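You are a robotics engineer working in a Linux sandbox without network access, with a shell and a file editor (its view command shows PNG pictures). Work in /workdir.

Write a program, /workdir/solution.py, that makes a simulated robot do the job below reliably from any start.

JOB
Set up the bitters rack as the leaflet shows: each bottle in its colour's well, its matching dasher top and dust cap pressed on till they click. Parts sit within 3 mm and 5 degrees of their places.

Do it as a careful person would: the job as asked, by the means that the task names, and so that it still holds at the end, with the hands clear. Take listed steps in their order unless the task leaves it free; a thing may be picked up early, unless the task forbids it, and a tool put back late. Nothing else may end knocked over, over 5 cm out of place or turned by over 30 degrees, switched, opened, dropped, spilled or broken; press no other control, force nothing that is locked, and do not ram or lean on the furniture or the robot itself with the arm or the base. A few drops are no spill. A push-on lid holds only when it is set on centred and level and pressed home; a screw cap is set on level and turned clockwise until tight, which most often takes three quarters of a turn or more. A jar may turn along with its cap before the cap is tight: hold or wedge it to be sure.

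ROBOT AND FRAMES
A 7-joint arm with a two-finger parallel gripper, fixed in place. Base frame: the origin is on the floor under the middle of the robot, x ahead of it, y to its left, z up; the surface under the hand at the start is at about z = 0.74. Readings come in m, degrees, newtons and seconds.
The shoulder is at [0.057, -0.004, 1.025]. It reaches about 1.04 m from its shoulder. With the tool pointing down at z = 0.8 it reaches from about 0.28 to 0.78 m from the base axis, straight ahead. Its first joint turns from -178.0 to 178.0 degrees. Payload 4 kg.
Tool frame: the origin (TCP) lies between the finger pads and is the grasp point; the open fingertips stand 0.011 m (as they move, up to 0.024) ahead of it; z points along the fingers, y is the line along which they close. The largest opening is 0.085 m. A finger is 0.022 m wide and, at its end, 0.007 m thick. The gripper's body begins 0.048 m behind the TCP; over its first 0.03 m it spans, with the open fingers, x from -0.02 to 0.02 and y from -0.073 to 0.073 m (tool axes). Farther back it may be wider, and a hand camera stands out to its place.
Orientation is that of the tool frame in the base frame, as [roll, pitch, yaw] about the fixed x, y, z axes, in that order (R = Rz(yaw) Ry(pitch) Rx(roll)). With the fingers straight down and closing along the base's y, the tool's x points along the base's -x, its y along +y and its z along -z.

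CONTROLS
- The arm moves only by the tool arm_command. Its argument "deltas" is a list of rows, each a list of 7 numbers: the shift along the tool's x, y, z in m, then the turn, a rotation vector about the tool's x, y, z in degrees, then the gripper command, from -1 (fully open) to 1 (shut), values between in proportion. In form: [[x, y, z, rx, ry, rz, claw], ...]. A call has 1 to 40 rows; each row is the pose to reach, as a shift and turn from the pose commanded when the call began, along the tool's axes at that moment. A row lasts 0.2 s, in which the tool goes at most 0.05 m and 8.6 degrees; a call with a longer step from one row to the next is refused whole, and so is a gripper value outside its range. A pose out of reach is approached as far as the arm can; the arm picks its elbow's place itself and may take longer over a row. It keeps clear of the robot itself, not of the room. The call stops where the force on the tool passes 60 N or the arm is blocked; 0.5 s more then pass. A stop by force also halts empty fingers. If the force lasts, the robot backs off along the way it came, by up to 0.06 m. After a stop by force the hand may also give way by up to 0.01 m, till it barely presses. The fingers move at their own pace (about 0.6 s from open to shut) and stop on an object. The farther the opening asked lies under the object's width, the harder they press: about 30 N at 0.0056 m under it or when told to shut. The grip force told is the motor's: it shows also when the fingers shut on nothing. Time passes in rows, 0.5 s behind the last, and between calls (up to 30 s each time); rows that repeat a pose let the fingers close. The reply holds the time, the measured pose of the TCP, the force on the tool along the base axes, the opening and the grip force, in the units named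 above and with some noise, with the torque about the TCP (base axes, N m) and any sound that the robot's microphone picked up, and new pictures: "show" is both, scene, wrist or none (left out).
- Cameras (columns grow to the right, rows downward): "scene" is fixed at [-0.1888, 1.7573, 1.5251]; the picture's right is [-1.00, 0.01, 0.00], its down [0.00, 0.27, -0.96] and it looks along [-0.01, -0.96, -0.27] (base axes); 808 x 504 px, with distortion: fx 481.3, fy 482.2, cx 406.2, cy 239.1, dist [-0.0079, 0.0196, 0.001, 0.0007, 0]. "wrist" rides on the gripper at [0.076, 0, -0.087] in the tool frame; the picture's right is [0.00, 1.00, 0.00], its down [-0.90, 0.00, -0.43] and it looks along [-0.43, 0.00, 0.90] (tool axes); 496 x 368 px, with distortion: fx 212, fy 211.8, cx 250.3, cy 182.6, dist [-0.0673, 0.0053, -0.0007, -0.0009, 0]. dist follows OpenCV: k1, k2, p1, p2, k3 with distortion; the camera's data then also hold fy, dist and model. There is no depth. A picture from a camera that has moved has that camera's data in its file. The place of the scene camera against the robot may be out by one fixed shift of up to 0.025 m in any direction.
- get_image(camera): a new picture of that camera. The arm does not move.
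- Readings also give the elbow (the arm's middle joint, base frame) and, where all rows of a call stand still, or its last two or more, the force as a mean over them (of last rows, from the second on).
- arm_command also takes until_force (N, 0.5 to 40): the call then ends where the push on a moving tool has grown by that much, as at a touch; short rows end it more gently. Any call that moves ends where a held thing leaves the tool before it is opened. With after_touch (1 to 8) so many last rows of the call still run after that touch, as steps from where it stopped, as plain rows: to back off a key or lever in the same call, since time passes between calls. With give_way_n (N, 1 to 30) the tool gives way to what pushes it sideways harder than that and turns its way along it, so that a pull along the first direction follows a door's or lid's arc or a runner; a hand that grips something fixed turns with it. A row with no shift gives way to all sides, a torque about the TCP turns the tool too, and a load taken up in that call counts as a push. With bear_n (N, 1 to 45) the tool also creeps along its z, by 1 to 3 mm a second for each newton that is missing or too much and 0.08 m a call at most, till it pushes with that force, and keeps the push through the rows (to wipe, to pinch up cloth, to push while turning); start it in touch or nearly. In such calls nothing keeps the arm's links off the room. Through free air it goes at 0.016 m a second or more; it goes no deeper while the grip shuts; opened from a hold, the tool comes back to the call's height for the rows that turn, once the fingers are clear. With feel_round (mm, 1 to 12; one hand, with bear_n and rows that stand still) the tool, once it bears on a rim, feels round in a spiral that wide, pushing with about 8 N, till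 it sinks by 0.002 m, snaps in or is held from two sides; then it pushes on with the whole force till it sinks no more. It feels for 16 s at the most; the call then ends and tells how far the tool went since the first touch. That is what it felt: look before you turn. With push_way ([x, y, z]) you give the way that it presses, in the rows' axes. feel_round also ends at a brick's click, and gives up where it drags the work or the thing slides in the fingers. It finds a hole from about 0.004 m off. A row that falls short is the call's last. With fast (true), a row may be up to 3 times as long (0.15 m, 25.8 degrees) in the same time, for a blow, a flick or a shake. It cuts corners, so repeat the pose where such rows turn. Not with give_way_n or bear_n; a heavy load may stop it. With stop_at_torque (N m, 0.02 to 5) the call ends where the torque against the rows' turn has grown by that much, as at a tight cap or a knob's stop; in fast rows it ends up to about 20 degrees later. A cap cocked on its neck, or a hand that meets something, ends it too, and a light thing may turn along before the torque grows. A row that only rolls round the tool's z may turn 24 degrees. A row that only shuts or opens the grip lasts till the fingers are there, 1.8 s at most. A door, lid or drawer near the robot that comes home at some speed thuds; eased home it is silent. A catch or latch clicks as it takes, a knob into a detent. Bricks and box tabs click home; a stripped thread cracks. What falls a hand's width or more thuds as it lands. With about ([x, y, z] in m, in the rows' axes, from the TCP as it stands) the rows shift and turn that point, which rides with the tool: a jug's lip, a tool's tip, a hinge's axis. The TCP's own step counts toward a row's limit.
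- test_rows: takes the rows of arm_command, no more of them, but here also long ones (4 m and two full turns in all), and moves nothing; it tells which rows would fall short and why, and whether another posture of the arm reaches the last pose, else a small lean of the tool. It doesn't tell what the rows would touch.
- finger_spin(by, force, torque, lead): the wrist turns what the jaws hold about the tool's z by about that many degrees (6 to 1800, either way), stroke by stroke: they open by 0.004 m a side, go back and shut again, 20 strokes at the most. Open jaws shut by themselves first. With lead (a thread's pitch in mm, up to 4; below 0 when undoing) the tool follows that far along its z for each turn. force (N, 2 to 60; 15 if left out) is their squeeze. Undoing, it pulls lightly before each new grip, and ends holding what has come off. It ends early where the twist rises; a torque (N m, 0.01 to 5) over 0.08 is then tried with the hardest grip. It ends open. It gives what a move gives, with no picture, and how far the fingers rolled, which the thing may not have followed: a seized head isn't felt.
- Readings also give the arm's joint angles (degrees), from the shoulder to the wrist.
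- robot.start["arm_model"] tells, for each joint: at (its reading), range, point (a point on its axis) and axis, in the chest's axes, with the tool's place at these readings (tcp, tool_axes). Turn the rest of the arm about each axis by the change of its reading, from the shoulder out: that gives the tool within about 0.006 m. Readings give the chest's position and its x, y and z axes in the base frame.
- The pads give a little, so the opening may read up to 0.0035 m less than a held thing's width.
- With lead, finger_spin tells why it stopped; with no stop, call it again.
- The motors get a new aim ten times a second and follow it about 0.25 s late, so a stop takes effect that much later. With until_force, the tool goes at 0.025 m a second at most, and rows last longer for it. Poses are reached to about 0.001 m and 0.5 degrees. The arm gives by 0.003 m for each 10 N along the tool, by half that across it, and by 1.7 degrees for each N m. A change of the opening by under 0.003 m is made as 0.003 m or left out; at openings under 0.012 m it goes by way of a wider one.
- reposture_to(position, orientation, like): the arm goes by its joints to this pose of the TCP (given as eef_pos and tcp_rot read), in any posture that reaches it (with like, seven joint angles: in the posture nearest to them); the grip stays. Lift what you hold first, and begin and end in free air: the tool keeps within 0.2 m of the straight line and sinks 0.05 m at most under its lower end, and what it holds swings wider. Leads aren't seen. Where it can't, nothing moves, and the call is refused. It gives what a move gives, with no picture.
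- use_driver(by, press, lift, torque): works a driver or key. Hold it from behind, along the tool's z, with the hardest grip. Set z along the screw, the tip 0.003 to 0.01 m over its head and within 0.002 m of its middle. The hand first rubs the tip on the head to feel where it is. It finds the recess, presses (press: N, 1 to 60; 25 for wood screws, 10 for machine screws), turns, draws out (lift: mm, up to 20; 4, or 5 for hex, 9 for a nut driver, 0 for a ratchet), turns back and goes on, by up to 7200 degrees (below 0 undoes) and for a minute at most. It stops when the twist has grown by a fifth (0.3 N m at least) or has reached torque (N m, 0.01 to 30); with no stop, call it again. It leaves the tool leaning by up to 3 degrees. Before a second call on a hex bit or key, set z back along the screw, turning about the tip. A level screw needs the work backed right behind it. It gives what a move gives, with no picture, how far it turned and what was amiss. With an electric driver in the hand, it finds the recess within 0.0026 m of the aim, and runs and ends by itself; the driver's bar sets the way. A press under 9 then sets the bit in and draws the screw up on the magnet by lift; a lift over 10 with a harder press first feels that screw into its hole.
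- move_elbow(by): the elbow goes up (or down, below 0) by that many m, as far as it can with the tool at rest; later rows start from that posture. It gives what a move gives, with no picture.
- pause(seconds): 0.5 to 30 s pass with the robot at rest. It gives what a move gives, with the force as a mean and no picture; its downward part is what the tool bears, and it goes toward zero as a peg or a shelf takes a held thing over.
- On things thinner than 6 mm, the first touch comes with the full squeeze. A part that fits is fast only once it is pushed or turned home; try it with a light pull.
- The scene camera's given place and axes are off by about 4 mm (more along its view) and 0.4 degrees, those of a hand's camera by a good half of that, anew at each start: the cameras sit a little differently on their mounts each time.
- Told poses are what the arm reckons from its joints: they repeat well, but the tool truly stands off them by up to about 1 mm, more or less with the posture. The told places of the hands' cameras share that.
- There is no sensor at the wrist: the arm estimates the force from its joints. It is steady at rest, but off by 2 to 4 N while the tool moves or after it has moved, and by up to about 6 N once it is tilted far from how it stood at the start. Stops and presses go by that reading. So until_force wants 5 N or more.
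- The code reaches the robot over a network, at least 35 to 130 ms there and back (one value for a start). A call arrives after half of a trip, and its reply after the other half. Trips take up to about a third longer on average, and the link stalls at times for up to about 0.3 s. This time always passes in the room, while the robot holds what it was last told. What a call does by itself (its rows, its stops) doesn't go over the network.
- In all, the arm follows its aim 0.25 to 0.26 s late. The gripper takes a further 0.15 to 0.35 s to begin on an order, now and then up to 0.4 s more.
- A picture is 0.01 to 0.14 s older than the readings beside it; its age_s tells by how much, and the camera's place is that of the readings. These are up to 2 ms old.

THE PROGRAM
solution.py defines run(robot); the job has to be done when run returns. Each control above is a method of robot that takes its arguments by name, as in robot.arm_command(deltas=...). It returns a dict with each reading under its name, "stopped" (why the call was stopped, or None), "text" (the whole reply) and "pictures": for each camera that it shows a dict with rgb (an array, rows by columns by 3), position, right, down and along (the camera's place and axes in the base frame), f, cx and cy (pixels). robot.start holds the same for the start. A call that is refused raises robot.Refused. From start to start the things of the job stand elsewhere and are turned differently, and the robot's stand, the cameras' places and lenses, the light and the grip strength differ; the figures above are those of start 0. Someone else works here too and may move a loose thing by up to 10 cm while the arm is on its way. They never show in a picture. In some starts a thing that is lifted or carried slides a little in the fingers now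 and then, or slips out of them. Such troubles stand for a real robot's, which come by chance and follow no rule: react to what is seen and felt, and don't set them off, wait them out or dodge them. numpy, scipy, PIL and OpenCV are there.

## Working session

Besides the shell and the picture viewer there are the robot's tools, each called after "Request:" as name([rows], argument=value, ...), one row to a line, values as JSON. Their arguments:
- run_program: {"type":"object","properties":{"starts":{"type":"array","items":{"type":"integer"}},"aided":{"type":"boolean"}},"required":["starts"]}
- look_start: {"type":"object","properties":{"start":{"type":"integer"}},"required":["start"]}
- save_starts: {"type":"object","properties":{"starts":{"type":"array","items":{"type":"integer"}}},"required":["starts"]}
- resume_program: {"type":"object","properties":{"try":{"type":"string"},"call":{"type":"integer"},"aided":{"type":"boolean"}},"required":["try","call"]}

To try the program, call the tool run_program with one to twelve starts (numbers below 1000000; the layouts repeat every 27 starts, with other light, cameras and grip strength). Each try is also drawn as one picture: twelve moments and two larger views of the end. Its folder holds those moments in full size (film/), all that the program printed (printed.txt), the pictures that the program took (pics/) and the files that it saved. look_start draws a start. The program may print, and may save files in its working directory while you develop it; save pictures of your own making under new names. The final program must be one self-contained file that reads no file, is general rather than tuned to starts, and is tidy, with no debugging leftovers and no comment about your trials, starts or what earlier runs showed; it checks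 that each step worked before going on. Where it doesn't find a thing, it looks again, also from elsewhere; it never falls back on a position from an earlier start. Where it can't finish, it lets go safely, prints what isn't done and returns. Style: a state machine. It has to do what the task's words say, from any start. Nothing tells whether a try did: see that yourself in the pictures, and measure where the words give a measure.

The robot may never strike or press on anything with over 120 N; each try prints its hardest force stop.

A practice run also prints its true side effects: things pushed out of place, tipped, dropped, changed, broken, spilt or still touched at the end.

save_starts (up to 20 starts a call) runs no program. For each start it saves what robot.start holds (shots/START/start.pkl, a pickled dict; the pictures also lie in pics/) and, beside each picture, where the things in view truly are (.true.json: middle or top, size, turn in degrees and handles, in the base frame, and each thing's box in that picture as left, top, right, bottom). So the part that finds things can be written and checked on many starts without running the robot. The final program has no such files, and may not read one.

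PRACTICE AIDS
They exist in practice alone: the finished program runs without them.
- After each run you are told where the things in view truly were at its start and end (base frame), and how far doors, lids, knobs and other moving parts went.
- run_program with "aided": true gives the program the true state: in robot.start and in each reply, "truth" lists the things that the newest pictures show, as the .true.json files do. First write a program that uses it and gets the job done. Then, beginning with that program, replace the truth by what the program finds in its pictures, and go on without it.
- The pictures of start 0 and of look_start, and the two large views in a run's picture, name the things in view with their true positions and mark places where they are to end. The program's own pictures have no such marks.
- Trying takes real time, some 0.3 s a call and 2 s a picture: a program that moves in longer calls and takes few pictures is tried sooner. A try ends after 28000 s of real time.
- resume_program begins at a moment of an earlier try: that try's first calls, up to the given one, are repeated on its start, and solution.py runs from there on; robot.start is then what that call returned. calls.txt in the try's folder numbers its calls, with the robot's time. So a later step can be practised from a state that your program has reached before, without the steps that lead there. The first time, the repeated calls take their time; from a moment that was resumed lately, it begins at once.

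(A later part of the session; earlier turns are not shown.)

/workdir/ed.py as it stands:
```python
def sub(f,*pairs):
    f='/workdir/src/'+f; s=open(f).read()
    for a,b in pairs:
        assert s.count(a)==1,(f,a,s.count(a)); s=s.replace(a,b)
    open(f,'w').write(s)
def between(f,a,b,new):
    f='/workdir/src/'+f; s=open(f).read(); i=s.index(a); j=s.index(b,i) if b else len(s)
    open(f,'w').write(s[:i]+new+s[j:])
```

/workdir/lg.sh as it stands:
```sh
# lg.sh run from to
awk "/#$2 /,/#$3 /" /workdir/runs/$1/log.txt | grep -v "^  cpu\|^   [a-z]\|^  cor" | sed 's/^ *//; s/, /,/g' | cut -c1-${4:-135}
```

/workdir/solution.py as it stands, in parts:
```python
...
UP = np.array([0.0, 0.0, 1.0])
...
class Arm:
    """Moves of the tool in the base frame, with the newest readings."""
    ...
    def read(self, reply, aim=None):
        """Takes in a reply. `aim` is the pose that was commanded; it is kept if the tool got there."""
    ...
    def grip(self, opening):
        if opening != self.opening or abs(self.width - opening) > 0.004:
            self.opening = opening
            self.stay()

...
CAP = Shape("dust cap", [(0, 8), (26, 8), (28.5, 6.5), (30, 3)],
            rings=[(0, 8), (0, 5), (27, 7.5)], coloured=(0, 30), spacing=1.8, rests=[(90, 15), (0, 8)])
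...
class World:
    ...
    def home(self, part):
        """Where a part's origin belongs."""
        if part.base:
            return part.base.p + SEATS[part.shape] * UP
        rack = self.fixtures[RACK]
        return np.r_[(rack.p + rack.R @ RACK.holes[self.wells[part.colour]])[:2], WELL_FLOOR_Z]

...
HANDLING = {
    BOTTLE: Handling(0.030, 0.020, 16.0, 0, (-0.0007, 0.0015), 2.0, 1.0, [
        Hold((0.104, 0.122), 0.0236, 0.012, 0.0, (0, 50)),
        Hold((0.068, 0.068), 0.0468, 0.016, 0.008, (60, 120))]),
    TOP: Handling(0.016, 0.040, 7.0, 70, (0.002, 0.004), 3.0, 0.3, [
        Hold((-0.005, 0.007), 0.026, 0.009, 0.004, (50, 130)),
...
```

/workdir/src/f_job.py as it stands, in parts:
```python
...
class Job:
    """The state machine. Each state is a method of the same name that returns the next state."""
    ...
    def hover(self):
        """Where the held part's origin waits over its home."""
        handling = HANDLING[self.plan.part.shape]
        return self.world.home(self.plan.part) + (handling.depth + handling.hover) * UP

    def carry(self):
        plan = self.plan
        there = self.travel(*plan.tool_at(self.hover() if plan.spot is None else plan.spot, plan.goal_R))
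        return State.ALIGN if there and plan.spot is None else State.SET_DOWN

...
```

Request:
run_program(starts=[40,41,42,43,44,45,46,47,48,49])

```text
start 40: the program ran to its end; ended at 589 s after 319 calls; force stops 0; side effects: none; picture: runs/022_start40/film.png
truly, at the start (base frame, m): bitters bottle middle [0.658, 0.323, 0.804], turned -78.0 degrees; bitters bottle middle [0.848, 0.34, 0.804], turned 58.0 degrees; bitters bottle middle [0.714, 0.038, 0.804], turned -169.0 degrees; bitters bottle middle [0.592, 0.497, 0.804], turned -165.0 degrees; dasher top middle [0.656, -0.308, 0.756], turned 105.0 degrees; dust cap middle [0.47, -0.155, 0.777], turned -113.0 degrees
truly, at the end (base frame, m): bitters bottle middle [0.63, 0.121, 0.814], turned -77.0 degrees; bitters bottle middle [0.629, 0.047, 0.814], turned 57.0 degrees; bitters bottle middle [0.631, -0.027, 0.814], turned -168.0 degrees; bitters bottle middle [0.631, -0.101, 0.814], turned 105.0 degrees; dasher top middle [0.63, 0.121, 0.888], turned 102.0 degrees; dust cap middle [0.63, 0.121, 0.905], turned -112.0 degrees; dasher top middle [0.629, 0.047, 0.888], turned 166.0 degrees; dust cap middle [0.629, 0.047, 0.905], turned -104.0 degrees; dasher top middle [0.631, -0.027, 0.888], turned -179.0 degrees; dust cap middle [0.631, -0.027, 0.905], turned -119.0 degrees; dasher top middle [0.631, -0.101, 0.888], turned -105.0 degrees; dust cap middle [0.631, -0.101, 0.905], turned -113.0 degrees; drying block middle [0.47, -0.233, 0.756], turned -113.0 degrees
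The rack is set up.
cpu 174

start 41: the program ran to its end; ended at 586 s after 312 calls; force stops 0; side effects: none; picture: runs/022_start41/film.png
truly, at the start (base frame, m): bitters bottle middle [0.462, 0.114, 0.804], turned 72.0 degrees; bitters bottle middle [0.446, -0.046, 0.804], turned 104.0 degrees; bitters bottle middle [0.661, 0.216, 0.804], turned -108.0 degrees; bitters bottle middle [0.511, 0.225, 0.804], turned -91.0 degrees; dasher top middle [0.515, -0.197, 0.756], turned -3.0 degrees; dust cap middle [0.551, -0.36, 0.777], turned -91.0 degrees; dust cap middle [0.55, -0.408, 0.777], turned -91.0 degrees; dasher top middle [0.43, -0.358, 0.753], turned 131.0 degrees; dust cap middle [0.549, -0.456, 0.777], turned -91.0 degrees; dust cap middle [0.552, -0.312, 0.777], turned -91.0 degrees
truly, at the end (base frame, m): bitters bottle middle [0.63, 0.02, 0.814], turned 72.0 degrees; bitters bottle middle [0.63, -0.053, 0.814], turned 105.0 degrees; bitters bottle middle [0.63, -0.127, 0.814], turned -108.0 degrees; bitters bottle middle [0.631, -0.201, 0.814], turned -90.0 degrees; dasher top middle [0.63, 0.02, 0.888], turned 108.0 degrees; dust cap middle [0.63, 0.02, 0.905], turned -75.0 degrees; dasher top middle [0.63, -0.053, 0.888], turned -150.0 degrees; dust cap middle [0.63, -0.053, 0.905], turned -82.0 degrees; dasher top middle [0.63, -0.127, 0.888], turned -166.0 degrees; dust cap middle [0.63, -0.127, 0.905], turned -107.0 degrees; dasher top middle [0.631, -0.201, 0.888], turned -118.0 degrees; dust cap middle [0.631, -0.201, 0.905], turned -92.0 degrees
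The rack is set up.
cpu 178 refused@166; refused@166

start 42: the program ran to its end; ended at 597 s after 317 calls; force stops 0; side effects: none; picture: runs/022_start42/film.png
truly, at the start (base frame, m): bitters bottle middle [0.673, -0.277, 0.804], turned -27.0 degrees; bitters bottle middle [0.821, -0.178, 0.804], turned 19.0 degrees; bitters bottle middle [0.713, -0.179, 0.804], turned 28.0 degrees; bitters bottle middle [0.438, -0.293, 0.804], turned -166.0 degrees; dasher top middle [0.361, -0.462, 0.756], turned -56.0 degrees
truly, at the end (base frame, m): bitters bottle middle [0.567, -0.395, 0.814], turned -27.0 degrees; bitters bottle middle [0.515, -0.447, 0.814], turned -26.0 degrees; bitters bottle middle [0.462, -0.499, 0.814], turned 28.0 degrees; bitters bottle middle [0.409, -0.552, 0.814], turned -166.0 degrees; dasher top middle [0.567, -0.395, 0.888], turned 74.0 degrees; dust cap middle [0.567, -0.395, 0.905], turned -131.0 degrees; dasher top middle [0.515, -0.447, 0.888], turned 128.0 degrees; dust cap middle [0.515, -0.447, 0.905], turned -95.0 degrees; dasher top middle [0.462, -0.499, 0.888], turned 134.0 degrees; dust cap middle [0.462, -0.499, 0.905], turned -98.0 degrees; dasher top middle [0.409, -0.552, 0.888], turned -166.0 degrees; dust cap middle [0.409, -0.552, 0.905], turned -142.0 degrees
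The rack is set up.
cpu 172

start 43: the program ran to its end; ended at 627 s after 328 calls; force stops 0; side effects: none; picture: runs/022_start43/film.png
truly, at the start (base frame, m): bitters bottle middle [0.49, 0.077, 0.804], turned 158.0 degrees; bitters bottle middle [0.431, 0.348, 0.804], turned 127.0 degrees; bitters bottle middle [0.631, 0.195, 0.804], turned -12.0 degrees; bitters bottle middle [0.712, 0.275, 0.804], turned 141.0 degrees; dasher top middle [0.505, -0.148, 0.756], turned -55.0 degrees; dust cap middle [0.558, -0.344, 0.777], turned -92.0 degrees; dasher top middle [0.426, -0.237, 0.753], turned -146.0 degrees; dust cap middle [0.556, -0.392, 0.777], turned -92.0 degrees; dasher top middle [0.691, -0.401, 0.753], turned 121.0 degrees; dust cap middle [0.554, -0.44, 0.777], turned -92.0 degrees; dasher top middle [0.405, -0.375, 0.753], turned -178.0 degrees; dust cap middle [0.56, -0.296, 0.777], turned -92.0 degrees; drying block middle [0.587, -0.369, 0.756], turned -92.0 degrees
truly, at the end (base frame, m): bitters bottle middle [0.631, 0.021, 0.814], turned 158.0 degrees; bitters bottle middle [0.63, -0.054, 0.814], turned 47.0 degrees; bitters bottle middle [0.631, -0.128, 0.814], turned -72.0 degrees; bitters bottle middle [0.63, -0.202, 0.814], turned 61.0 degrees; dasher top middle [0.631, 0.021, 0.888], turned -93.0 degrees; dust cap middle [0.631, 0.021, 0.905], turned -87.0 degrees; dasher top middle [0.63, -0.054, 0.888], turned -149.0 degrees; dust cap middle [0.63, -0.054, 0.905], turned -92.0 degrees; dasher top middle [0.631, -0.128, 0.888], turned 180.0 degrees; dust cap middle [0.631, -0.128, 0.905], turned -94.0 degrees; dasher top middle [0.63, -0.202, 0.888], turned -118.0 degrees; dust cap middle [0.63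, -0.202, 0.905], turned -92.0 degrees; drying block middle [0.587, -0.369, 0.756], turned -92.0 degrees
The rack is set up.
cpu 184 CARRY>RECOVER@73; lose green bottle in RECOVER; CHOOSE>SEARCH@75; refused@180

start 44: the program ran to its end; ended at 719 s after 382 calls; force stops 0; side effects: none; picture: runs/022_start44/film.png
truly, at the start (base frame, m): bitters bottle middle [0.591, 0.021, 0.804], turned -50.0 degrees; bitters bottle middle [0.591, 0.493, 0.804], turned -135.0 degrees; bitters bottle middle [0.588, 0.405, 0.804], turned -47.0 degrees; bitters bottle middle [0.586, 0.234, 0.804], turned -16.0 degrees; dasher top middle [0.471, 0.061, 0.756], turned -67.0 degrees; dust cap middle [0.652, -0.244, 0.777], turned -87.0 degrees; dust cap middle [0.655, -0.292, 0.777], turned -87.0 degrees; dasher top middle [0.539, -0.182, 0.753], turned 123.0 degrees; dust cap middle [0.658, -0.339, 0.777], turned -87.0 degrees; dasher top middle [0.49, -0.288, 0.753], turned -97.0 degrees; dust cap middle [0.65, -0.196, 0.777], turned -87.0 degrees; drying block middle [0.684, -0.266, 0.756], turned -87.0 degrees
truly, at the end (base frame, m): bitters bottle middle [0.681, 0.171, 0.814], turned -46.0 degrees; bitters bottle middle [0.68, 0.097, 0.814], turned 160.0 degrees; bitters bottle middle [0.68, 0.023, 0.814], turned -106.0 degrees; bitters bottle middle [0.68, -0.051, 0.814], turned -15.0 degrees; dasher top middle [0.681, 0.171, 0.888], turned 177.0 degrees; dust cap middle [0.681, 0.171, 0.906], turned -71.0 degrees; dasher top middle [0.68, 0.097, 0.888], turned -156.0 degrees; dust cap middle [0.68, 0.097, 0.905], turned -75.0 degrees; dasher top middle [0.68, 0.023, 0.888], turned 149.0 degrees; dust cap middle [0.68, 0.023,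 0.905], turned -179.0 degrees; dasher top middle [0.68, -0.051, 0.888], turned -145.0 degrees; dust cap middle [0.68, -0.051, 0.905], turned -97.0 degrees
The rack is set up.
cpu 191 aside green dasher top; APPROACH>CHOOSE@30; aside green dasher top; CARRY>RECOVER@117; lose green bottle in RECOVER; CHOOSE>SEARCH@119; refused@186; thud@337; CARRY>RECOVER@337; lose yellow dust cap in RECOVER; CHOOSE>SEARCH@339

start 45: the program ran to its end; ended at 616 s after 326 calls; force stops 0; side effects: none; picture: runs/022_start45/film.png
truly, at the start (base frame, m): bitters bottle middle [0.447, 0.156, 0.804], turned 161.0 degrees; bitters bottle middle [0.711, 0.356, 0.804], turned 2.0 degrees; bitters bottle middle [0.418, -0.047, 0.804], turned -56.0 degrees; bitters bottle middle [0.636, 0.205, 0.804], turned 78.0 degrees; dasher top middle [0.5, -0.171, 0.756], turned 13.0 degrees; dasher top middle [0.673, -0.25, 0.753], turned 87.0 degrees; dasher top middle [0.667, -0.375, 0.753], turned -110.0 degrees; dust cap middle [0.54, -0.278, 0.777], turned -90.0 degrees
truly, at the end (base frame, m): bitters bottle middle [0.631, 0.071, 0.814], turned 161.0 degrees; bitters bottle middle [0.631, -0.003, 0.814], turned -58.0 degrees; bitters bottle middle [0.63, -0.077, 0.814], turned -55.0 degrees; bitters bottle middle [0.63, -0.151, 0.814], turned 78.0 degrees; dasher top middle [0.631, 0.071, 0.888], turned -59.0 degrees; dust cap middle [0.631, 0.071, 0.905], turned -77.0 degrees; dasher top middle [0.631, -0.003, 0.888], turned -150.0 degrees; dust cap middle [0.631, -0.003, 0.905], turned -78.0 degrees; dasher top middle [0.63, -0.077, 0.888], turned -179.0 degrees; dust cap middle [0.63, -0.077, 0.905], turned -90.0 degrees; dasher top middle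 [0.63, -0.151, 0.888], turned -164.0 degrees; dust cap middle [0.63, -0.151, 0.905], turned -90.0 degrees; drying block middle [0.57, -0.35, 0.756], turned -90.0 degrees
The rack is set up.
cpu 188 lose yellow dasher top in APPROACH; APPROACH>CHOOSE@191; CHOOSE>SEARCH@191; refused@206

start 46: the program ran to its end; ended at 679 s after 355 calls; force stops 0; side effects: none; picture: runs/022_start46/film.png
truly, at the start (base frame, m): bitters bottle middle [0.676, 0.438, 0.804], turned 101.0 degrees; bitters bottle middle [0.399, 0.058, 0.804], turned -156.0 degrees; bitters bottle middle [0.569, 0.45, 0.804], turned -65.0 degrees; bitters bottle middle [0.767, 0.19, 0.804], turned -109.0 degrees; dasher top middle [0.73, -0.049, 0.756], turned -69.0 degrees; dust cap middle [0.424, -0.089, 0.777], turned -110.0 degrees; dust cap middle [0.408, -0.134, 0.777], turned -110.0 degrees; dasher top middle [0.716, -0.252, 0.753], turned 40.0 degrees; dust cap middle [0.391, -0.179, 0.777], turned -110.0 degrees; dasher top middle [0.505, -0.181, 0.753], turned 23.0 degrees; dust cap middle [0.441, -0.044, 0.777], turned -110.0 degrees
truly, at the end (base frame, m): bitters bottle middle [0.63, 0.171, 0.814], turned 71.0 degrees; bitters bottle middle [0.63, 0.098, 0.814], turned -159.0 degrees; bitters bottle middle [0.631, 0.023, 0.814], turned -65.0 degrees; bitters bottle middle [0.63, -0.052, 0.814], turned -94.0 degrees; dasher top middle [0.63, 0.171, 0.888], turned 157.0 degrees; dust cap middle [0.63, 0.171, 0.906], turned -110.0 degrees; dasher top middle [0.63, 0.098, 0.888], turned 120.0 degrees; dust cap middle [0.63, 0.098, 0.905], turned -108.0 degrees; dasher top middle [0.631, 0.023, 0.888], turned 154.0 degrees; dust cap middle [0.631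, 0.023, 0.905], turned -109.0 degrees; dasher top middle [0.63, -0.052, 0.888], turned 75.0 degrees; dust cap middle [0.63, -0.052, 0.905], turned -108.0 degrees; drying block middle [0.444, -0.122, 0.756], turned -110.0 degrees
The rack is set up.
cpu 207 aside green dasher top; refused@136; aside purple dasher top

start 47: the program ran to its end; ended at 611 s after 329 calls; force stops 0; side effects: none; picture: runs/022_start47/film.png
truly, at the start (base frame, m): bitters bottle middle [0.584, 0.285, 0.804], turned 131.0 degrees; bitters bottle middle [0.566, 0.015, 0.804], turned 8.0 degrees; bitters bottle middle [0.507, 0.177, 0.804], turned 95.0 degrees; bitters bottle middle [0.329, 0.204, 0.804], turned -10.0 degrees; dasher top middle [0.411, -0.109, 0.756], turned 34.0 degrees; dust cap middle [0.534, -0.303, 0.777], turned -94.0 degrees; dasher top middle [0.702, 0.004, 0.753], turned -39.0 degrees; dust cap middle [0.531, -0.351, 0.777], turned -94.0 degrees; dasher top middle [0.496, -0.131, 0.753], turned 146.0 degrees; dust cap middle [0.527, -0.399, 0.777], turned -94.0 degrees; dasher top middle [0.703, -0.254, 0.753], turned 38.0 degrees; dust cap middle [0.538, -0.255, 0.777], turned -94.0 degrees; drying block middle [0.562, -0.33, 0.756], turned -94.0 degrees
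truly, at the end (base frame, m): bitters bottle middle [0.631, 0.071, 0.814], turned 131.0 degrees; bitters bottle middle [0.631, -0.003, 0.814], turned 9.0 degrees; bitters bottle middle [0.631, -0.077, 0.814], turned 95.0 degrees; bitters bottle middle [0.63, -0.151, 0.814], turned -10.0 degrees; dasher top middle [0.631, 0.071, 0.888], turned 111.0 degrees; dust cap middle [0.631, 0.071, 0.905], turned -89.0 degrees; dasher top middle [0.631, -0.003, 0.888], turned 165.0 degrees; dust cap middle [0.631, -0.003, 0.905], turned -79.0 degrees; dasher top middle [0.631, -0.077, 0.888], turned 179.0 degrees; dust cap middle [0.631, -0.077, 0.905], turned -92.0 degrees; dasher top middle [0.63, -0.151, 0.888], turned -164.0 degrees; dust cap middle [0.63, -0.15, 0.906], turned -94.0 degrees; drying block middle [0.562, -0.329, 0.756], turned -94.0 degrees
The rack is set up.
cpu 195 aside green dasher top; refused@182; refused@182

start 48: the program ran to its end; ended at 630 s after 333 calls; force stops 0; side effects: none; picture: runs/022_start48/film.png
truly, at the start (base frame, m): bitters bottle middle [0.511, 0.111, 0.804], turned -41.0 degrees; bitters bottle middle [0.701, 0.468, 0.804], turned -90.0 degrees; bitters bottle middle [0.796, 0.135, 0.804], turned -10.0 degrees; bitters bottle middle [0.85, 0.234, 0.804], turned 88.0 degrees; dasher top middle [0.497, -0.085, 0.756], turned -73.0 degrees; dust cap middle [0.525, -0.252, 0.777], turned -99.0 degrees; dust cap middle [0.517, -0.299, 0.777], turned -99.0 degrees; dasher top middle [0.355, -0.183, 0.753], turned 50.0 degrees; dust cap middle [0.509, -0.346, 0.777], turned -99.0 degrees; dust cap middle [0.533, -0.204, 0.777], turned -99.0 degrees
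truly, at the end (base frame, m): bitters bottle middle [0.63, 0.122, 0.814], turned -42.0 degrees; bitters bottle middle [0.63, 0.046, 0.814], turned -90.0 degrees; bitters bottle middle [0.63, -0.026, 0.814], turned 20.0 degrees; bitters bottle middle [0.63, -0.102, 0.814], turned 88.0 degrees; dasher top middle [0.63, 0.122, 0.888], turned 152.0 degrees; dust cap middle [0.63, 0.122, 0.905], turned -90.0 degrees; dasher top middle [0.63, 0.046, 0.888], turned 118.0 degrees; dust cap middle [0.63, 0.046, 0.905], turned -105.0 degrees; dasher top middle [0.63, -0.026, 0.888], turned 151.0 degrees; dust cap middle [0.63, -0.026, 0.905], turned -108.0 degrees; dasher top middle [0.63, -0.102, 0.888], turned -149.0 degrees; dust cap middle [0.63, -0.102, 0.905], turned -104.0 degrees; drying block middle [0.551, -0.28, 0.756], turned -99.0 degrees
The rack is set up.
cpu 180 aside green dasher top

start 49: the program ran to its end; ended at 591 s after 317 calls; force stops 0; side effects: none; picture: runs/022_start49/film.png
truly, at the start (base frame, m): bitters bottle middle [0.508, -0.015, 0.804], turned 1.0 degrees; bitters bottle middle [0.886, 0.05, 0.804], turned -110.0 degrees; bitters bottle middle [0.59, 0.181, 0.804], turned -93.0 degrees; bitters bottle middle [0.389, 0.116, 0.804], turned 157.0 degrees; dasher top middle [0.573, -0.218, 0.756], turned -160.0 degrees; dust cap middle [0.62, -0.403, 0.777], turned -72.0 degrees; dasher top middle [0.506, -0.442, 0.753], turned -99.0 degrees; dust cap middle [0.634, -0.449, 0.777], turned -72.0 degrees; dasher top middle [0.421, -0.272, 0.753], turned -136.0 degrees; dust cap middle [0.649, -0.494, 0.777], turned -72.0 degrees; dasher top middle [0.516, -0.315, 0.753], turned 125.0 degrees; dust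 cap middle [0.605, -0.357, 0.777], turned -72.0 degrees
truly, at the end (base frame, m): bitters bottle middle [0.68, 0.02, 0.814], turned 0.0 degrees; bitters bottle middle [0.68, -0.054, 0.814], turned -92.0 degrees; bitters bottle middle [0.68, -0.127, 0.814], turned -93.0 degrees; bitters bottle middle [0.681, -0.201, 0.814], turned 157.0 degrees; dasher top middle [0.68, 0.02, 0.888], turned 141.0 degrees; dust cap middle [0.68, 0.02, 0.905], turned -73.0 degrees; dasher top middle [0.68, -0.054, 0.888], turned -164.0 degrees; dust cap middle [0.68, -0.054, 0.905], turned -27.0 degrees; dasher top middle [0.68, -0.127, 0.888], turned -165.0 degrees; dust cap middle [0.68, -0.127, 0.905], turned -72.0 degrees; dasher top middle [0.681, -0.201, 0.888], turned -149.0 degrees; dust cap middle [0.681, -0.201, 0.905], turned -76.0 degrees
The rack is set up.
cpu 179 ALIGN>CARRY@294; ALIGN>CARRY@298
```

```bash
cd /workdir; sh lg.sh 022_start49 286 312
```

```text
#286 t546.6 p[0.6464,-0.4899,0.838] w0.04 F[0.9,0.3,2.5] q[-36,61,3,48,6,53,-26]  
shot 56
observe True d[-0.3,0.0,0.0] a0.0 
GRASP yellow dust cap
#287 t547.8 p[0.6461,-0.4893,0.8284] w0.04 F[0.8,0.3,1.8] q[-36,61,3,49,6,52,-26]  
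#288 t550.0 p[0.6457,-0.4892,0.7977] w0.04 F[-0.2,0.9,1.8] q[-36,63,2,50,9,49,-28]  
#289 t551.3 p[0.6457,-0.4892,0.7977] w0.0157 F[-0.5,1.1,1.7] q[-36,63,2,50,9,49,-28]  
CARRY yellow dust cap
#290 t553.7 p[0.6459,-0.4888,0.981] w0.0157 F[-0.1,-0.6,1.6] q[-36,56,1,31,7,74,-24]  
#291 t556.4 p[0.6745,-0.1216,0.9814] w0.0157 F[1.3,-0.6,1.4] q[-5,35,0,72,14,58,-46]  
#292 t557.4 p[0.6745,-0.1219,0.9812] w0.0157 F[0.9,-0.5,1.7] q[-5,35,0,72,14,58,-46]  
ALIGN yellow dust cap
#293 t558.3 p[0.6747,-0.1216,0.9752] w0.0157 F[0.3,2.1,1.1] q[-5,36,1,73,14,57,-46]  
#294 t559.0 p[0.6748,-0.1217,0.9755] w0.0157 F[0.5,2.1,1.4] q[-5,36,1,73,14,57,-46]  
shot 57
fit dust cap d[0.6,0.7,-0.0] a0.8 e0.51 m0.24 
fit dust cap d[8.8,-8.5,-0.4] a13.5 e0.58 m0.67 
grip True 
fit dasher top d[-0.2,0.9,0.0] a0.0 e0.59 m0.90 
CARRY yellow dust cap
#295 t560.7 p[0.6749,-0.1218,1.0] w0.0157 F[0.6,1.0,0.4] q[-5,34,0,70,14,60,-45]  
#296 t561.9 p[0.6794,-0.1267,0.9997] w0.0157 F[0.4,-0.9,1.3] q[-11,44,-3,50,6,81,-36]  
ALIGN yellow dust cap
#297 t562.8 p[0.6793,-0.1263,0.993] w0.0157 F[1.4,-0.9,1.0] q[-11,44,-3,51,6,80,-36]  
#298 t563.5 p[0.6795,-0.1263,0.9933] w0.0157 F[1.4,-1.0,1.1] q[-11,44,-3,51,6,80,-36]  
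shot 58
fit dust cap d[-1.9,2.6,-1.4] a10.3 e0.34 m0.37 
fit dust cap d[-2.9,2.9,14.8] a13.0 e0.55 m0.38 
grip True 
fit dasher top d[1.5,-1.1,0.0] a0.0 e0.54 m0.60 
CARRY yellow dust cap
#299 t565.5 p[0.6781,-0.123,0.9861] w0.0157 F[-0.3,0.1,1.0] q[-1,39,6,65,14,66,-58]  
ALIGN yellow dust cap
#300 t566.4 p[0.6782,-0.1228,0.9789] w0.0157 F[-0.7,0.2,2.0] q[-1,39,6,66,14,65,-59]  
#301 t567.2 p[0.6782,-0.1228,0.9793] w0.0157 F[-0.6,0.0,2.0] q[-1,39,6,66,14,65,-59]  
shot 59
fit dust cap d[1.0,-0.4,0.4] a1.3 e0.60 m0.28 
fit dust cap d[7.3,-11.2,13.7] a8.6 e0.60 m0.75 
grip True 
fit dasher top d[-1.6,0.7,0.0] a0.0 e0.45 m0.78 
INSERT yellow dust cap
#302 t568.8 p[0.6763,-0.1223,0.9624] w0.0157 F[1.1,-2.3,1.5] q[0,39,6,68,14,62,-60]  
#303 t571.4 p[0.6772,-0.1221,0.9269] w0.0157 F[0.5,0.6,1.6] q[0,41,6,72,14,56,-61] STOP:10: the force on the tool changed b 
RELEASE yellow dust cap
#304 t572.8 p[0.6776,-0.1222,0.9268] w0.0405 F[0.5,-0.1,1.0] q[0,41,6,72,14,57,-61]  
PRESS yellow dust cap
#305 t574.1 p[0.6772,-0.1222,0.956] w0.0405 F[0.6,0.5,0.8] q[0,40,6,69,14,61,-60]  
#306 t575.4 p[0.6772,-0.1222,0.9559] w0.0 F[0.5,0.4,1.0] q[0,40,6,69,14,61,-60]  
#307 t577.6 p[0.6805,-0.1221,0.9452] w0.0 F[0.2,-0.5,2.3] q[0,40,7,72,14,57,-61] STOP:8: the force on the tool changed by {'heard': 'sn
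#308 t578.6 p[0.6771,-0.1215,0.955] w0.0 F[0.4,0.1,1.2] q[0,39,7,71,14,58,-60]  
#309 t580.1 p[0.6768,-0.1215,0.9547] w0.04 F[0.2,0.3,1.5] q[0,39,7,72,14,58,-60]  
VERIFY yellow dust cap
#310 t581.1 p[0.6776,-0.122,0.9694] w0.04 F[1.0,0.4,1.8] q[0,38,7,70,14,60,-60]  
#311 t581.8 p[0.6775,-0.1221,0.9693] w0.04 F[1.2,0.6,1.8] q[0,38,7,70,14,60,-60]  
shot 60
fit dust cap d[1.4,-0.7,0.0] a0.0 e0.57 m0.28 
CHOOSE 
INSPECT yellow dust cap
#312 t585.8 p[0.5461,-0.1428,1.0303] w0.04 F[0.7,1.6,0.4] q[-17,12,0,102,0,42,0]  
```

View /workdir/runs/022_start44/film.png

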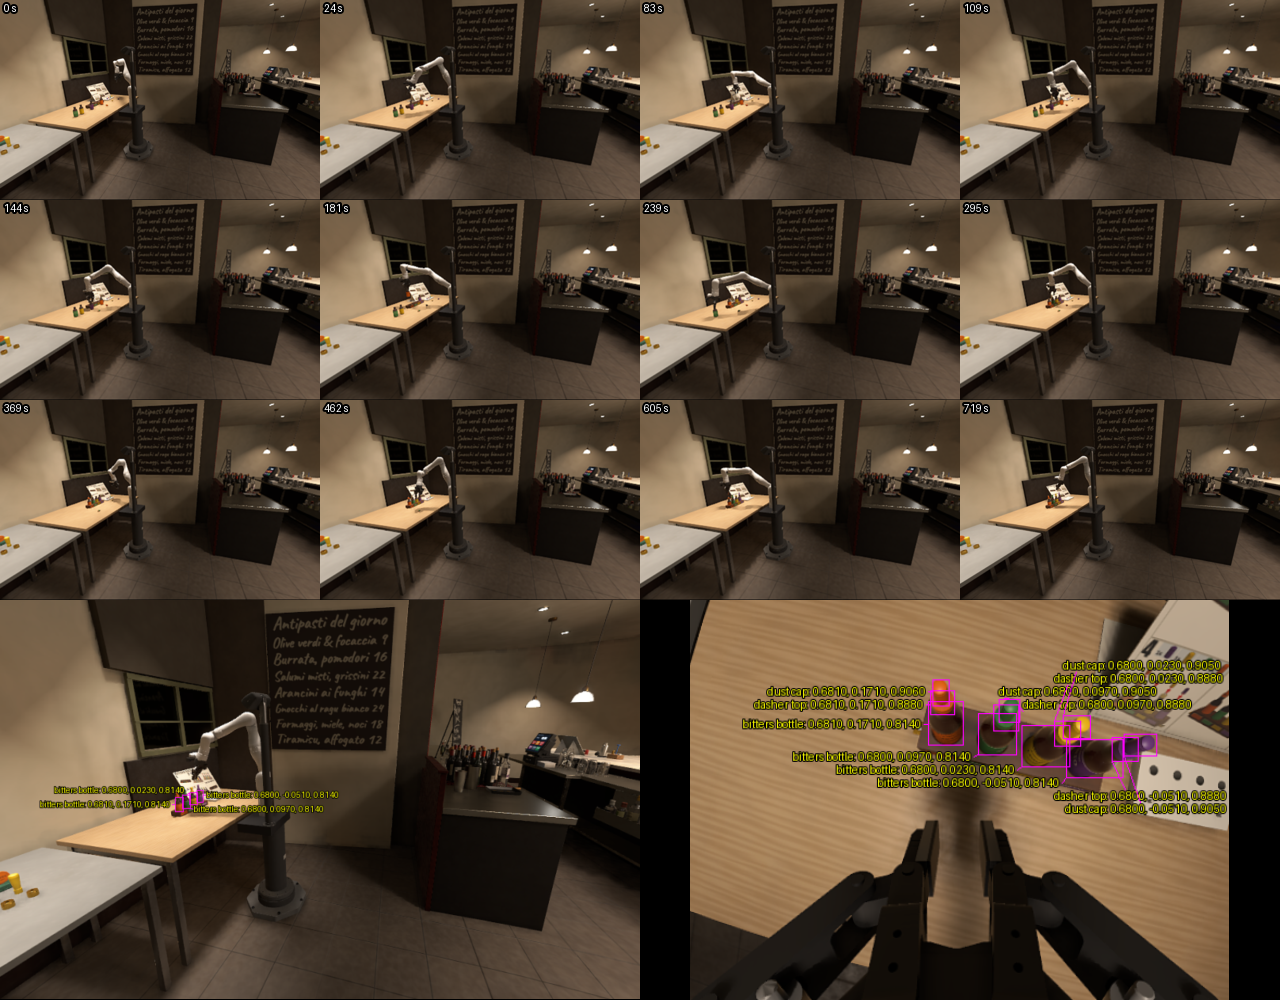

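```bash
cd /workdir; cat > tmp/e42.py <<'EOF'
exec(open('/workdir/ed.py').read())
between('f_job.py','    def hover(self):','    def carry(self):','''    def hover(self):
        """Where the held part's origin waits. A leaning hand keeps a cap back, so that it hides no collar."""
        plan, handling = self.plan, HANDLING[self.plan.part.shape]
        back = -plan.goal_R @ plan.grip_R[:, 2]
        way = back / back[2] if plan.part.shape is CAP and back[2] > 0.7 else UP
        return self.world.home(plan.part) + (handling.depth + handling.hover) * way

''')
EOF
python3 -c "exec(open('tmp/e42.py').read())"
cat > stress.py <<'EOF'

# ======================= practice only: drops parts on purpose
_RND=np.random.default_rng(); _DROPPED=set(); _PD={'bottle':0.12,'dasher top':0.2,'dust cap':0.25}
def _maybe(arm):
    job=_ST.get('job')
    if job and arm.holding and _ST['state']=='CARRY' and job.plan.part not in _DROPPED and _RND.random()<_PD[job.plan.part.shape.name]:
        _DROPPED.add(job.plan.part); _ST['ev'].append(f"DROP@{_ST['n']}"); arm.holding=False; arm.grip(arm.width+0.012); raise Slip
_line=Arm.line
def _line3(self,*a,**k): _line(self,*a,**k); _maybe(self)
Arm.line=_line3
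_sw3=Arm.swing
def _swing3(self,q):
    ok=_sw3(self,q); _maybe(self); return ok
Arm.swing=_swing3
_init=Job.__init__
def _init3(self,robot): _init(self,robot); _ST['job']=self
Job.__init__=_init3
EOF
cat src/*.py devlog.py stress.py > solution.py; python3 -c "import ast;ast.parse(open('solution.py').read())"; sed -i 's/\[:700\]/[:1100]/' devlog.py; cat src/*.py devlog.py stress.py > solution.py
```

```text
(no output)
```

Request:
run_program(starts=[22,1,4,9,12,14], aided=true)

```text
start 22: the program ran to its end; ended at 986 s after 515 calls; force stops 0; side effects: bitters green hat on the floor; picture: runs/023_start22/film.png
truly, at the start (base frame, m): bitters bottle middle [0.508, -0.015, 0.804], turned 1.0 degrees; bitters bottle middle [0.886, 0.05, 0.804], turned -110.0 degrees; bitters bottle middle [0.59, 0.18, 0.804], turned -93.0 degrees; bitters bottle middle [0.389, 0.116, 0.804], turned 157.0 degrees; dasher top middle [0.573, -0.218, 0.756], turned -160.0 degrees; dust cap middle [0.62, -0.403, 0.777], turned -72.0 degrees; dasher top middle [0.421, -0.273, 0.753], turned -136.0 degrees; dasher top middle [0.516, -0.315, 0.753], turned 125.0 degrees; dust cap middle [0.605, -0.358, 0.777], turned -72.0 degrees
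truly, at the end (base frame, m): bitters bottle middle [0.681, 0.02, 0.814], turned 0.0 degrees; bitters bottle middle [0.68, -0.054, 0.814], turned -94.0 degrees; bitters bottle middle [0.68, -0.127, 0.814], turned -93.0 degrees; bitters bottle middle [0.681, -0.201, 0.814], turned 157.0 degrees; dasher top middle [0.681, 0.02, 0.888], turned 137.0 degrees; dust cap middle [0.681, 0.02, 0.905], turned -56.0 degrees; dasher top middle [0.68, -0.054, 0.888], turned -164.0 degrees; dasher top middle [0.68, -0.127, 0.888], turned 152.0 degrees; dust cap middle [0.478, 0.222, 0.748], turned 22.0 degrees; dasher top middle [0.681, -0.201, 0.888], turned -174.0 degrees; dust cap middle [0.681, -0.201, 0.906], turned -71.0 degrees; drying block middle [0.655, -0.417, 0.756], turned -72.0 degrees
Not done: purple dust cap, yellow dust cap, green dust cap
cpu 255 DROP@55; thud@56; CARRY>RECOVER@56; lose orange bottle in RECOVER; CHOOSE>SEARCH@58; DROP@182; thud@183; CARRY>RECOVER@183; lose yellow dasher top in RECOVER; CHOOSE>SEARCH@185; DROP@251; CARRY>RECOVER@252; lose purple dust cap in RECOVER; CHOOSE>SEARCH@254; DROP@266; thud@267; CARRY>RECOVER@267; lose orange dust cap in RECOVER; CHOOSE>SEARCH@269; DROP@284; thud@285; CARRY>RECOVER@285; lose green dust cap in RECOVER; thud@287; CHOOSE>SEARCH@287; lose green dust cap in APPROACH; APPROACH>CHOOSE@293; CHOOSE>SEARCH@293; lose green dust cap in APPROACH; APPROACH>CHOOSE@305; CHOOSE>SEARCH@305; DROP@318; thud@319; CARRY>RECOVER@319; lose yellow dust cap in RECOVER; CHOOSE>SEARCH@321; lose green dust cap in APPROACH; APPROACH>CHOOSE@327; CHOOSE>SEARCH@327; lose green dust cap in APPROACH; APPROACH>CHOOSE@362; CHOOSE>SEARCH@362; GRASP>RECOVER@379; lose green dust cap in RECOVER; CHOOSE>SEARCH@381; lose yellow dust cap in SEARCH;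 lose green dust cap in APPROACH; APPROACH>CHOOSE@394; CHOOSE>SEARCH@394; APPROACH>CHOOSE@406; lose green dust cap in APPROACH; APPROACH>CHOOSE@409; CHOOSE>SEARCH@409

start 1: the program ran to its end; ended at 731 s after 331 calls; force stops 0; side effects: none; picture: runs/023_start1/film.png
truly, at the start (base frame, m): bitters bottle middle [0.527, 0.008, 0.804], turned -28.0 degrees; bitters bottle middle [0.701, 0.055, 0.804], turned -19.0 degrees; bitters bottle middle [0.812, 0.276, 0.804], turned 21.0 degrees; bitters bottle middle [0.539, 0.24, 0.804], turned 127.0 degrees; dasher top middle [0.435, -0.028, 0.756], turned 137.0 degrees; dust cap middle [0.572, -0.263, 0.777], turned -86.0 degrees; dasher top middle [0.437, -0.296, 0.753], turned -140.0 degrees; dust cap middle [0.575, -0.311, 0.777], turned -86.0 degrees; dasher top middle [0.513, -0.439, 0.753], turned -4.0 degrees; dust cap middle [0.578, -0.359, 0.777], turned -86.0 degrees; dasher top middle [0.54, -0.134, 0.753], turned -96.0 degrees; dust cap middle [0.569, -0.215, 0.777], turned -86.0 degrees; drying block middle [0.604, -0.285, 0.756], turned -86.0 degrees; leaflet middle [0.829, -0.331, 0.873], turned -77.0 degrees
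truly, at the end (base frame, m): bitters bottle middle [0.629, 0.121, 0.814], turned -28.0 degrees; bitters bottle middle [0.631, 0.047, 0.814], turned -19.0 degrees; bitters bottle middle [0.63, -0.028, 0.814], turned -67.0 degrees; bitters bottle middle [0.63, -0.102, 0.814], turned 67.0 degrees; dasher top middle [0.629, 0.121, 0.888], turned 167.0 degrees; dust cap middle [0.629, 0.121, 0.905], turned -90.0 degrees; dust cap middle [0.575, -0.311, 0.777], turned -86.0 degrees; dasher top middle [0.707, -0.598, 0.766], turned 79.0 degrees; dust cap middle [0.578, -0.359, 0.777], turned -86.0 degrees; dasher top middle [0.63, -0.102, 0.888], turned -107.0 degrees; dust cap middle [0.63, -0.102, 0.905], turned -89.0 degrees; drying block middle [0.604, -0.285, 0.756], turned -86.0 degrees
Not done: yellow dasher top, yellow dust cap, green dasher top, green dust cap
cpu 239 DROP@92; thud@93; CARRY>RECOVER@93; lose yellow bottle in RECOVER; CHOOSE>SEARCH@95; APPROACH>CHOOSE@124; DROP@135; thud@136; CARRY>RECOVER@136; lose yellow dasher top in RECOVER; CHOOSE>SEARCH@138; DROP@150; thud@151; CARRY>RECOVER@151; lose purple dasher top in RECOVER; CHOOSE>SEARCH@153; DROP@167; CARRY>RECOVER@168; lose orange dasher top in RECOVER; CHOOSE>SEARCH@170; refused@185; DROP@185; thud@186; CARRY>RECOVER@186; lose green dasher top in RECOVER; CHOOSE>SEARCH@188; APPROACH>CHOOSE@214; APPROACH>PRESS@220; APPROACH>CHOOSE@258; APPROACH>CHOOSE@260; APPROACH>CHOOSE@262; APPROACH>CHOOSE@265; APPROACH>CHOOSE@268; APPROACH>CHOOSE@271; CHOOSE>CHOOSE@271; DROP@305; CARRY>RECOVER@306; lose orange dust cap in RECOVER; CHOOSE>SEARCH@308; APPROACH>PRESS@316

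start 4: the program ran to its end; ended at 796 s after 390 calls; force stops 0; side effects: none; picture: runs/023_start4/film.png
truly, at the start (base frame, m): bitters bottle middle [0.467, 0.222, 0.804], turned 17.0 degrees; bitters bottle middle [0.694, 0.305, 0.804], turned -77.0 degrees; bitters bottle middle [0.555, 0.289, 0.804], turned 60.0 degrees; bitters bottle middle [0.629, 0.392, 0.804], turned 93.0 degrees; dasher top middle [0.429, -0.475, 0.755], turned -74.0 degrees; dust cap middle [0.592, -0.312, 0.777], turned -85.0 degrees; dasher top middle [0.45, -0.101, 0.753], turned -29.0 degrees; dust cap middle [0.596, -0.36, 0.777], turned -85.0 degrees; dasher top middle [0.554, -0.174, 0.753], turned 143.0 degrees; dust cap middle [0.601, -0.407, 0.777], turned -85.0 degrees; dasher top middle [0.324, -0.269, 0.753], turned -53.0 degrees; dust cap middle [0.588, -0.264, 0.777], turned -85.0 degrees; drying block middle [0.624, -0.333, 0.756], turned -85.0 degrees; leaflet middle [0.855, -0.24, 0.873], turned -81.0 degrees
truly, at the end (base frame, m): bitters bottle middle [0.631, 0.071, 0.814], turned 16.0 degrees; bitters bottle middle [0.63, -0.003, 0.814], turned -76.0 degrees; bitters bottle middle [0.63, -0.078, 0.814], turned -15.0 degrees; bitters bottle middle [0.631, -0.151, 0.814], turned 93.0 degrees; dasher top middle [0.631, 0.071, 0.888], turned 51.0 degrees; dust cap middle [0.631, 0.071, 0.905], turned -73.0 degrees; dasher top middle [0.63, -0.003, 0.888], turned -29.0 degrees; dust cap middle [0.63, -0.003, 0.905], turned -98.0 degrees; dasher top middle [0.63, -0.078, 0.888], turned 139.0 degrees; dust cap middle [0.63, -0.078, 0.905], turned -63.0 degrees; dasher top middle [0.631, -0.151, 0.888], turned -154.0 degrees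; dust cap middle [0.631, -0.151, 0.905], turned -84.0 degrees
The rack is set up.
cpu 232 DROP@115; thud@116; CARRY>RECOVER@116; lose purple dasher top in RECOVER; CHOOSE>SEARCH@118; DROP@130; thud@131; CARRY>RECOVER@131; lose orange dasher top in RECOVER; CHOOSE>SEARCH@133; refused@198; DROP@198; thud@199; CARRY>RECOVER@199; lose green dasher top in RECOVER; CHOOSE>SEARCH@201; lose yellow dasher top in APPROACH; APPROACH>CHOOSE@207; CHOOSE>SEARCH@207; DROP@246; thud@247; CARRY>RECOVER@247; lose yellow dasher top in RECOVER; CHOOSE>SEARCH@249; APPROACH>CHOOSE@256; DROP@365; CARRY>RECOVER@366; lose yellow dust cap in RECOVER; CHOOSE>SEARCH@368; APPROACH>PRESS@375

start 9: the program ran to its end; ended at 723 s after 358 calls; force stops 0; side effects: none; picture: runs/023_start9/film.png
truly, at the start (base frame, m): bitters bottle middle [0.465, 0.163, 0.804], turned -32.0 degrees; bitters bottle middle [0.855, 0.395, 0.804], turned 103.0 degrees; bitters bottle middle [0.674, 0.273, 0.804], turned -76.0 degrees; bitters bottle middle [0.746, 0.163, 0.804], turned 164.0 degrees; dasher top middle [0.679, -0.45, 0.756], turned 5.0 degrees; dust cap middle [0.534, -0.21, 0.777], turned -70.0 degrees; dasher top middle [0.572, 0.154, 0.753], turned -163.0 degrees; dust cap middle [0.55, -0.255, 0.777], turned -70.0 degrees; dasher top middle [0.5, -0.008, 0.753], turned -155.0 degrees; dasher top middle [0.727, -0.195, 0.753], turned 60.0 degrees; dust cap middle [0.518, -0.165, 0.777], turned -70.0 degrees
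truly, at the end (base frame, m): bitters bottle middle [0.68, 0.121, 0.814], turned -23.0 degrees; bitters bottle middle [0.681, 0.047, 0.814], turned 44.0 degrees; bitters bottle middle [0.68, -0.027, 0.814], turned -75.0 degrees; bitters bottle middle [0.68, -0.102, 0.814], turned 134.0 degrees; dasher top middle [0.68, 0.121, 0.888], turned 98.0 degrees; dust cap middle [0.68, 0.121, 0.905], turned -76.0 degrees; dasher top middle [0.681, 0.047, 0.888], turned -29.0 degrees; dust cap middle [0.681, 0.047, 0.905], turned -73.0 degrees; dasher top middle [0.68, -0.027, 0.888], turned -148.0 degrees; dust cap middle [0.68, -0.027, 0.905], turned -74.0 degrees; dasher top middle [0.844, -0.603, 0.753], turned 38.0 degrees; dust cap middle [0.518, -0.165, 0.777], turned -70.0 degrees; drying block middle [0.57, -0.223, 0.756], turned -70.0 degrees; leaflet middle [0.906, -0.196, 0.873], turned -94.0 degrees
Not done: purple dasher top, purple dust cap
cpu 219 DROP@58; CARRY>RECOVER@59; lose orange bottle in RECOVER; CHOOSE>SEARCH@61; APPROACH>CHOOSE@106; APPROACH>VERIFY@134; DROP@150; CARRY>RECOVER@151; lose orange dasher top in RECOVER; CHOOSE>SEARCH@153; APPROACH>PRESS@188; DROP@207; thud@208; CARRY>RECOVER@208; lose purple dasher top in RECOVER; CHOOSE>SEARCH@210; DROP@222; thud@223; CARRY>RECOVER@223; lose green dasher top in RECOVER; CHOOSE>SEARCH@225; CHOOSE>CHOOSE@252; DROP@266; CARRY>RECOVER@267; lose yellow dust cap in RECOVER; CHOOSE>SEARCH@269; DROP@282; CARRY>RECOVER@283; lose green dust cap in RECOVER; CHOOSE>SEARCH@285; DROP@297; thud@298; CARRY>RECOVER@298; lose orange dust cap in RECOVER; CHOOSE>SEARCH@300; APPROACH>PRESS@308; APPROACH>PRESS@320

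start 12: the program ran to its end; ended at 1395 s after 744 calls; force stops 8, the hardest at 71 N; side effects: none; picture: runs/023_start12/film.png
truly, at the start (base frame, m): bitters bottle middle [0.539, -0.022, 0.804], turned 177.0 degrees; bitters bottle middle [0.546, 0.313, 0.804], turned -98.0 degrees; bitters bottle middle [0.848, 0.195, 0.804], turned 41.0 degrees; bitters bottle middle [0.557, 0.085, 0.804], turned -19.0 degrees; dasher top middle [0.704, -0.329, 0.756], turned -93.0 degrees; dust cap middle [0.566, -0.312, 0.777], turned -89.0 degrees; dasher top middle [0.414, -0.375, 0.753], turned -65.0 degrees; dust cap middle [0.566, -0.36, 0.777], turned -89.0 degrees; dasher top middle [0.72, -0.228, 0.755], turned -68.0 degrees; dust cap middle [0.567, -0.408, 0.777], turned -89.0 degrees; dasher top middle [0.403, -0.115, 0.753], turned 12.0 degrees; dust cap middle [0.565, -0.264, 0.777], turned -89.0 degrees
truly, at the end (base frame, m): bitters bottle middle [0.681, 0.07, 0.814], turned 64.0 degrees; bitters bottle middle [0.68, -0.003, 0.814], turned -105.0 degrees; bitters bottle middle [0.679, -0.077, 0.814], turned 156.0 degrees; bitters bottle middle [0.68, -0.15, 0.814], turned -23.0 degrees; dasher top middle [0.681, 0.07, 0.888], turned 80.0 degrees; dust cap middle [0.681, 0.07, 0.905], turned -115.0 degrees; dasher top middle [0.68, -0.003, 0.888], turned -178.0 degrees; dust cap middle [0.68, -0.003, 0.905], turned -93.0 degrees; dasher top middle [0.679, -0.077, 0.888], turned 21.0 degrees; dust cap middle [0.679, -0.077, 0.905], turned -90.0 degrees; dasher top middle [0.68, -0.15, 0.888], turned -164.0 degrees; dust cap middle [0.68, -0.15, 0.905], turned -90.0 degrees; drying block middle [0.596, -0.335, 0.756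], turned -89.0 degrees
The rack is set up.
cpu 272 DROP@36; thud@37; CARRY>RECOVER@37; lose green bottle in RECOVER; CHOOSE>SEARCH@39; DROP@77; thud@78; CARRY>RECOVER@78; lose orange bottle in RECOVER; CHOOSE>SEARCH@80; DROP@92; CARRY>RECOVER@93; lose yellow bottle in RECOVER; CHOOSE>SEARCH@95; STOP 3: the arm was blocked; the command@140; STOP 4: the force on the tool passed its@144; INSERT>SET_DOWN@164; APPROACH>CHOOSE@177; ALIGN>CARRY@195; ALIGN>CARRY@199; ALIGN>CARRY@203; STOP 3: the arm was blocked; the command@208; ALIGN>CARRY@209; STOP 3: the arm was blocked; the command@215; STOP 4: the force on the tool passed its@219; INSERT>SET_DOWN@239; STOP 4: the arm was blocked (hand on som@245; APPROACH>CHOOSE@253; STOP 3: the arm was blocked; the command@271; STOP 4: the force on the tool passed its@275; STOP 4: the force on the tool passed its@279; STOP 4: the arm was blocked; the command@281; STOP 4: the arm was blocked; the command@284; STOP 4: the arm was blocked; the command@287; STOP 4: the arm was blocked; the command@290; STOP 4: the force on the tool passed its@294; INSERT>SET_DOWN@295; STOP 3: the arm was blocked; the comma

start 14: the program ran to its end; ended at 774 s after 411 calls; force stops 0; side effects: none; picture: runs/023_start14/film.png
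truly, at the start (base frame, m): bitters bottle middle [0.462, 0.114, 0.804], turned 72.0 degrees; bitters bottle middle [0.446, -0.046, 0.804], turned 104.0 degrees; bitters bottle middle [0.661, 0.216, 0.804], turned -108.0 degrees; bitters bottle middle [0.511, 0.225, 0.804], turned -91.0 degrees; dasher top middle [0.515, -0.197, 0.756], turned -3.0 degrees; dust cap middle [0.551, -0.36, 0.777], turned -91.0 degrees; dasher top middle [0.378, -0.506, 0.753], turned -137.0 degrees; dust cap middle [0.55, -0.408, 0.777], turned -91.0 degrees; dasher top middle [0.43, -0.358, 0.753], turned 131.0 degrees; dust cap middle [0.549, -0.456, 0.777], turned -91.0 degrees; dasher top middle [0.463, -0.533, 0.753], turned -139.0 degrees; dust cap middle [0.552, -0.312, 0.777], turned -91.0 degrees; drying block middle [0.58, -0.384, 0.756], turned -91.0 degrees
truly, at the end (base frame, m): bitters bottle middle [0.631, 0.022, 0.814], turned 72.0 degrees; bitters bottle middle [0.63, -0.053, 0.814], turned 105.0 degrees; bitters bottle middle [0.629, -0.127, 0.814], turned -108.0 degrees; bitters bottle middle [0.63, -0.202, 0.814], turned 178.0 degrees; dasher top middle [0.631, 0.022, 0.888], turned 105.0 degrees; dust cap middle [0.631, 0.022, 0.905], turned -76.0 degrees; dasher top middle [0.63, -0.053, 0.888], turned -149.0 degrees; dust cap middle [0.63, -0.053, 0.905], turned -64.0 degrees; dasher top middle [0.629, -0.127, 0.888], turned 48.0 degrees; dust cap middle [0.629, -0.127, 0.905], turned -78.0 degrees; dasher top middle [0.63, -0.202, 0.888], turned -121.0 degrees; dust cap middle [0.63, -0.202, 0.905], turned -152.0 degrees; drying block middle [0.58, -0.384, 0.756], turned -92.0 degrees
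The rack is set up.
cpu 212 DROP@74; thud@75; CARRY>RECOVER@75; lose green bottle in RECOVER; CHOOSE>SEARCH@77; CARRY>RECOVER@94; lose purple bottle in RECOVER; CHOOSE>SEARCH@96; refused@208; refused@208; DROP@235; thud@236; CARRY>RECOVER@236; lose yellow dasher top in RECOVER; CHOOSE>SEARCH@238; DROP@277; thud@278; CARRY>RECOVER@278; lose purple dust cap in RECOVER; CHOOSE>SEARCH@280; DROP@291; thud@292; CARRY>RECOVER@292; lose green dust cap in RECOVER; CHOOSE>SEARCH@294; DROP@331; CARRY>RECOVER@332; lose yellow dust cap in RECOVER; CHOOSE>SEARCH@334; APPROACH>PRESS@342
```

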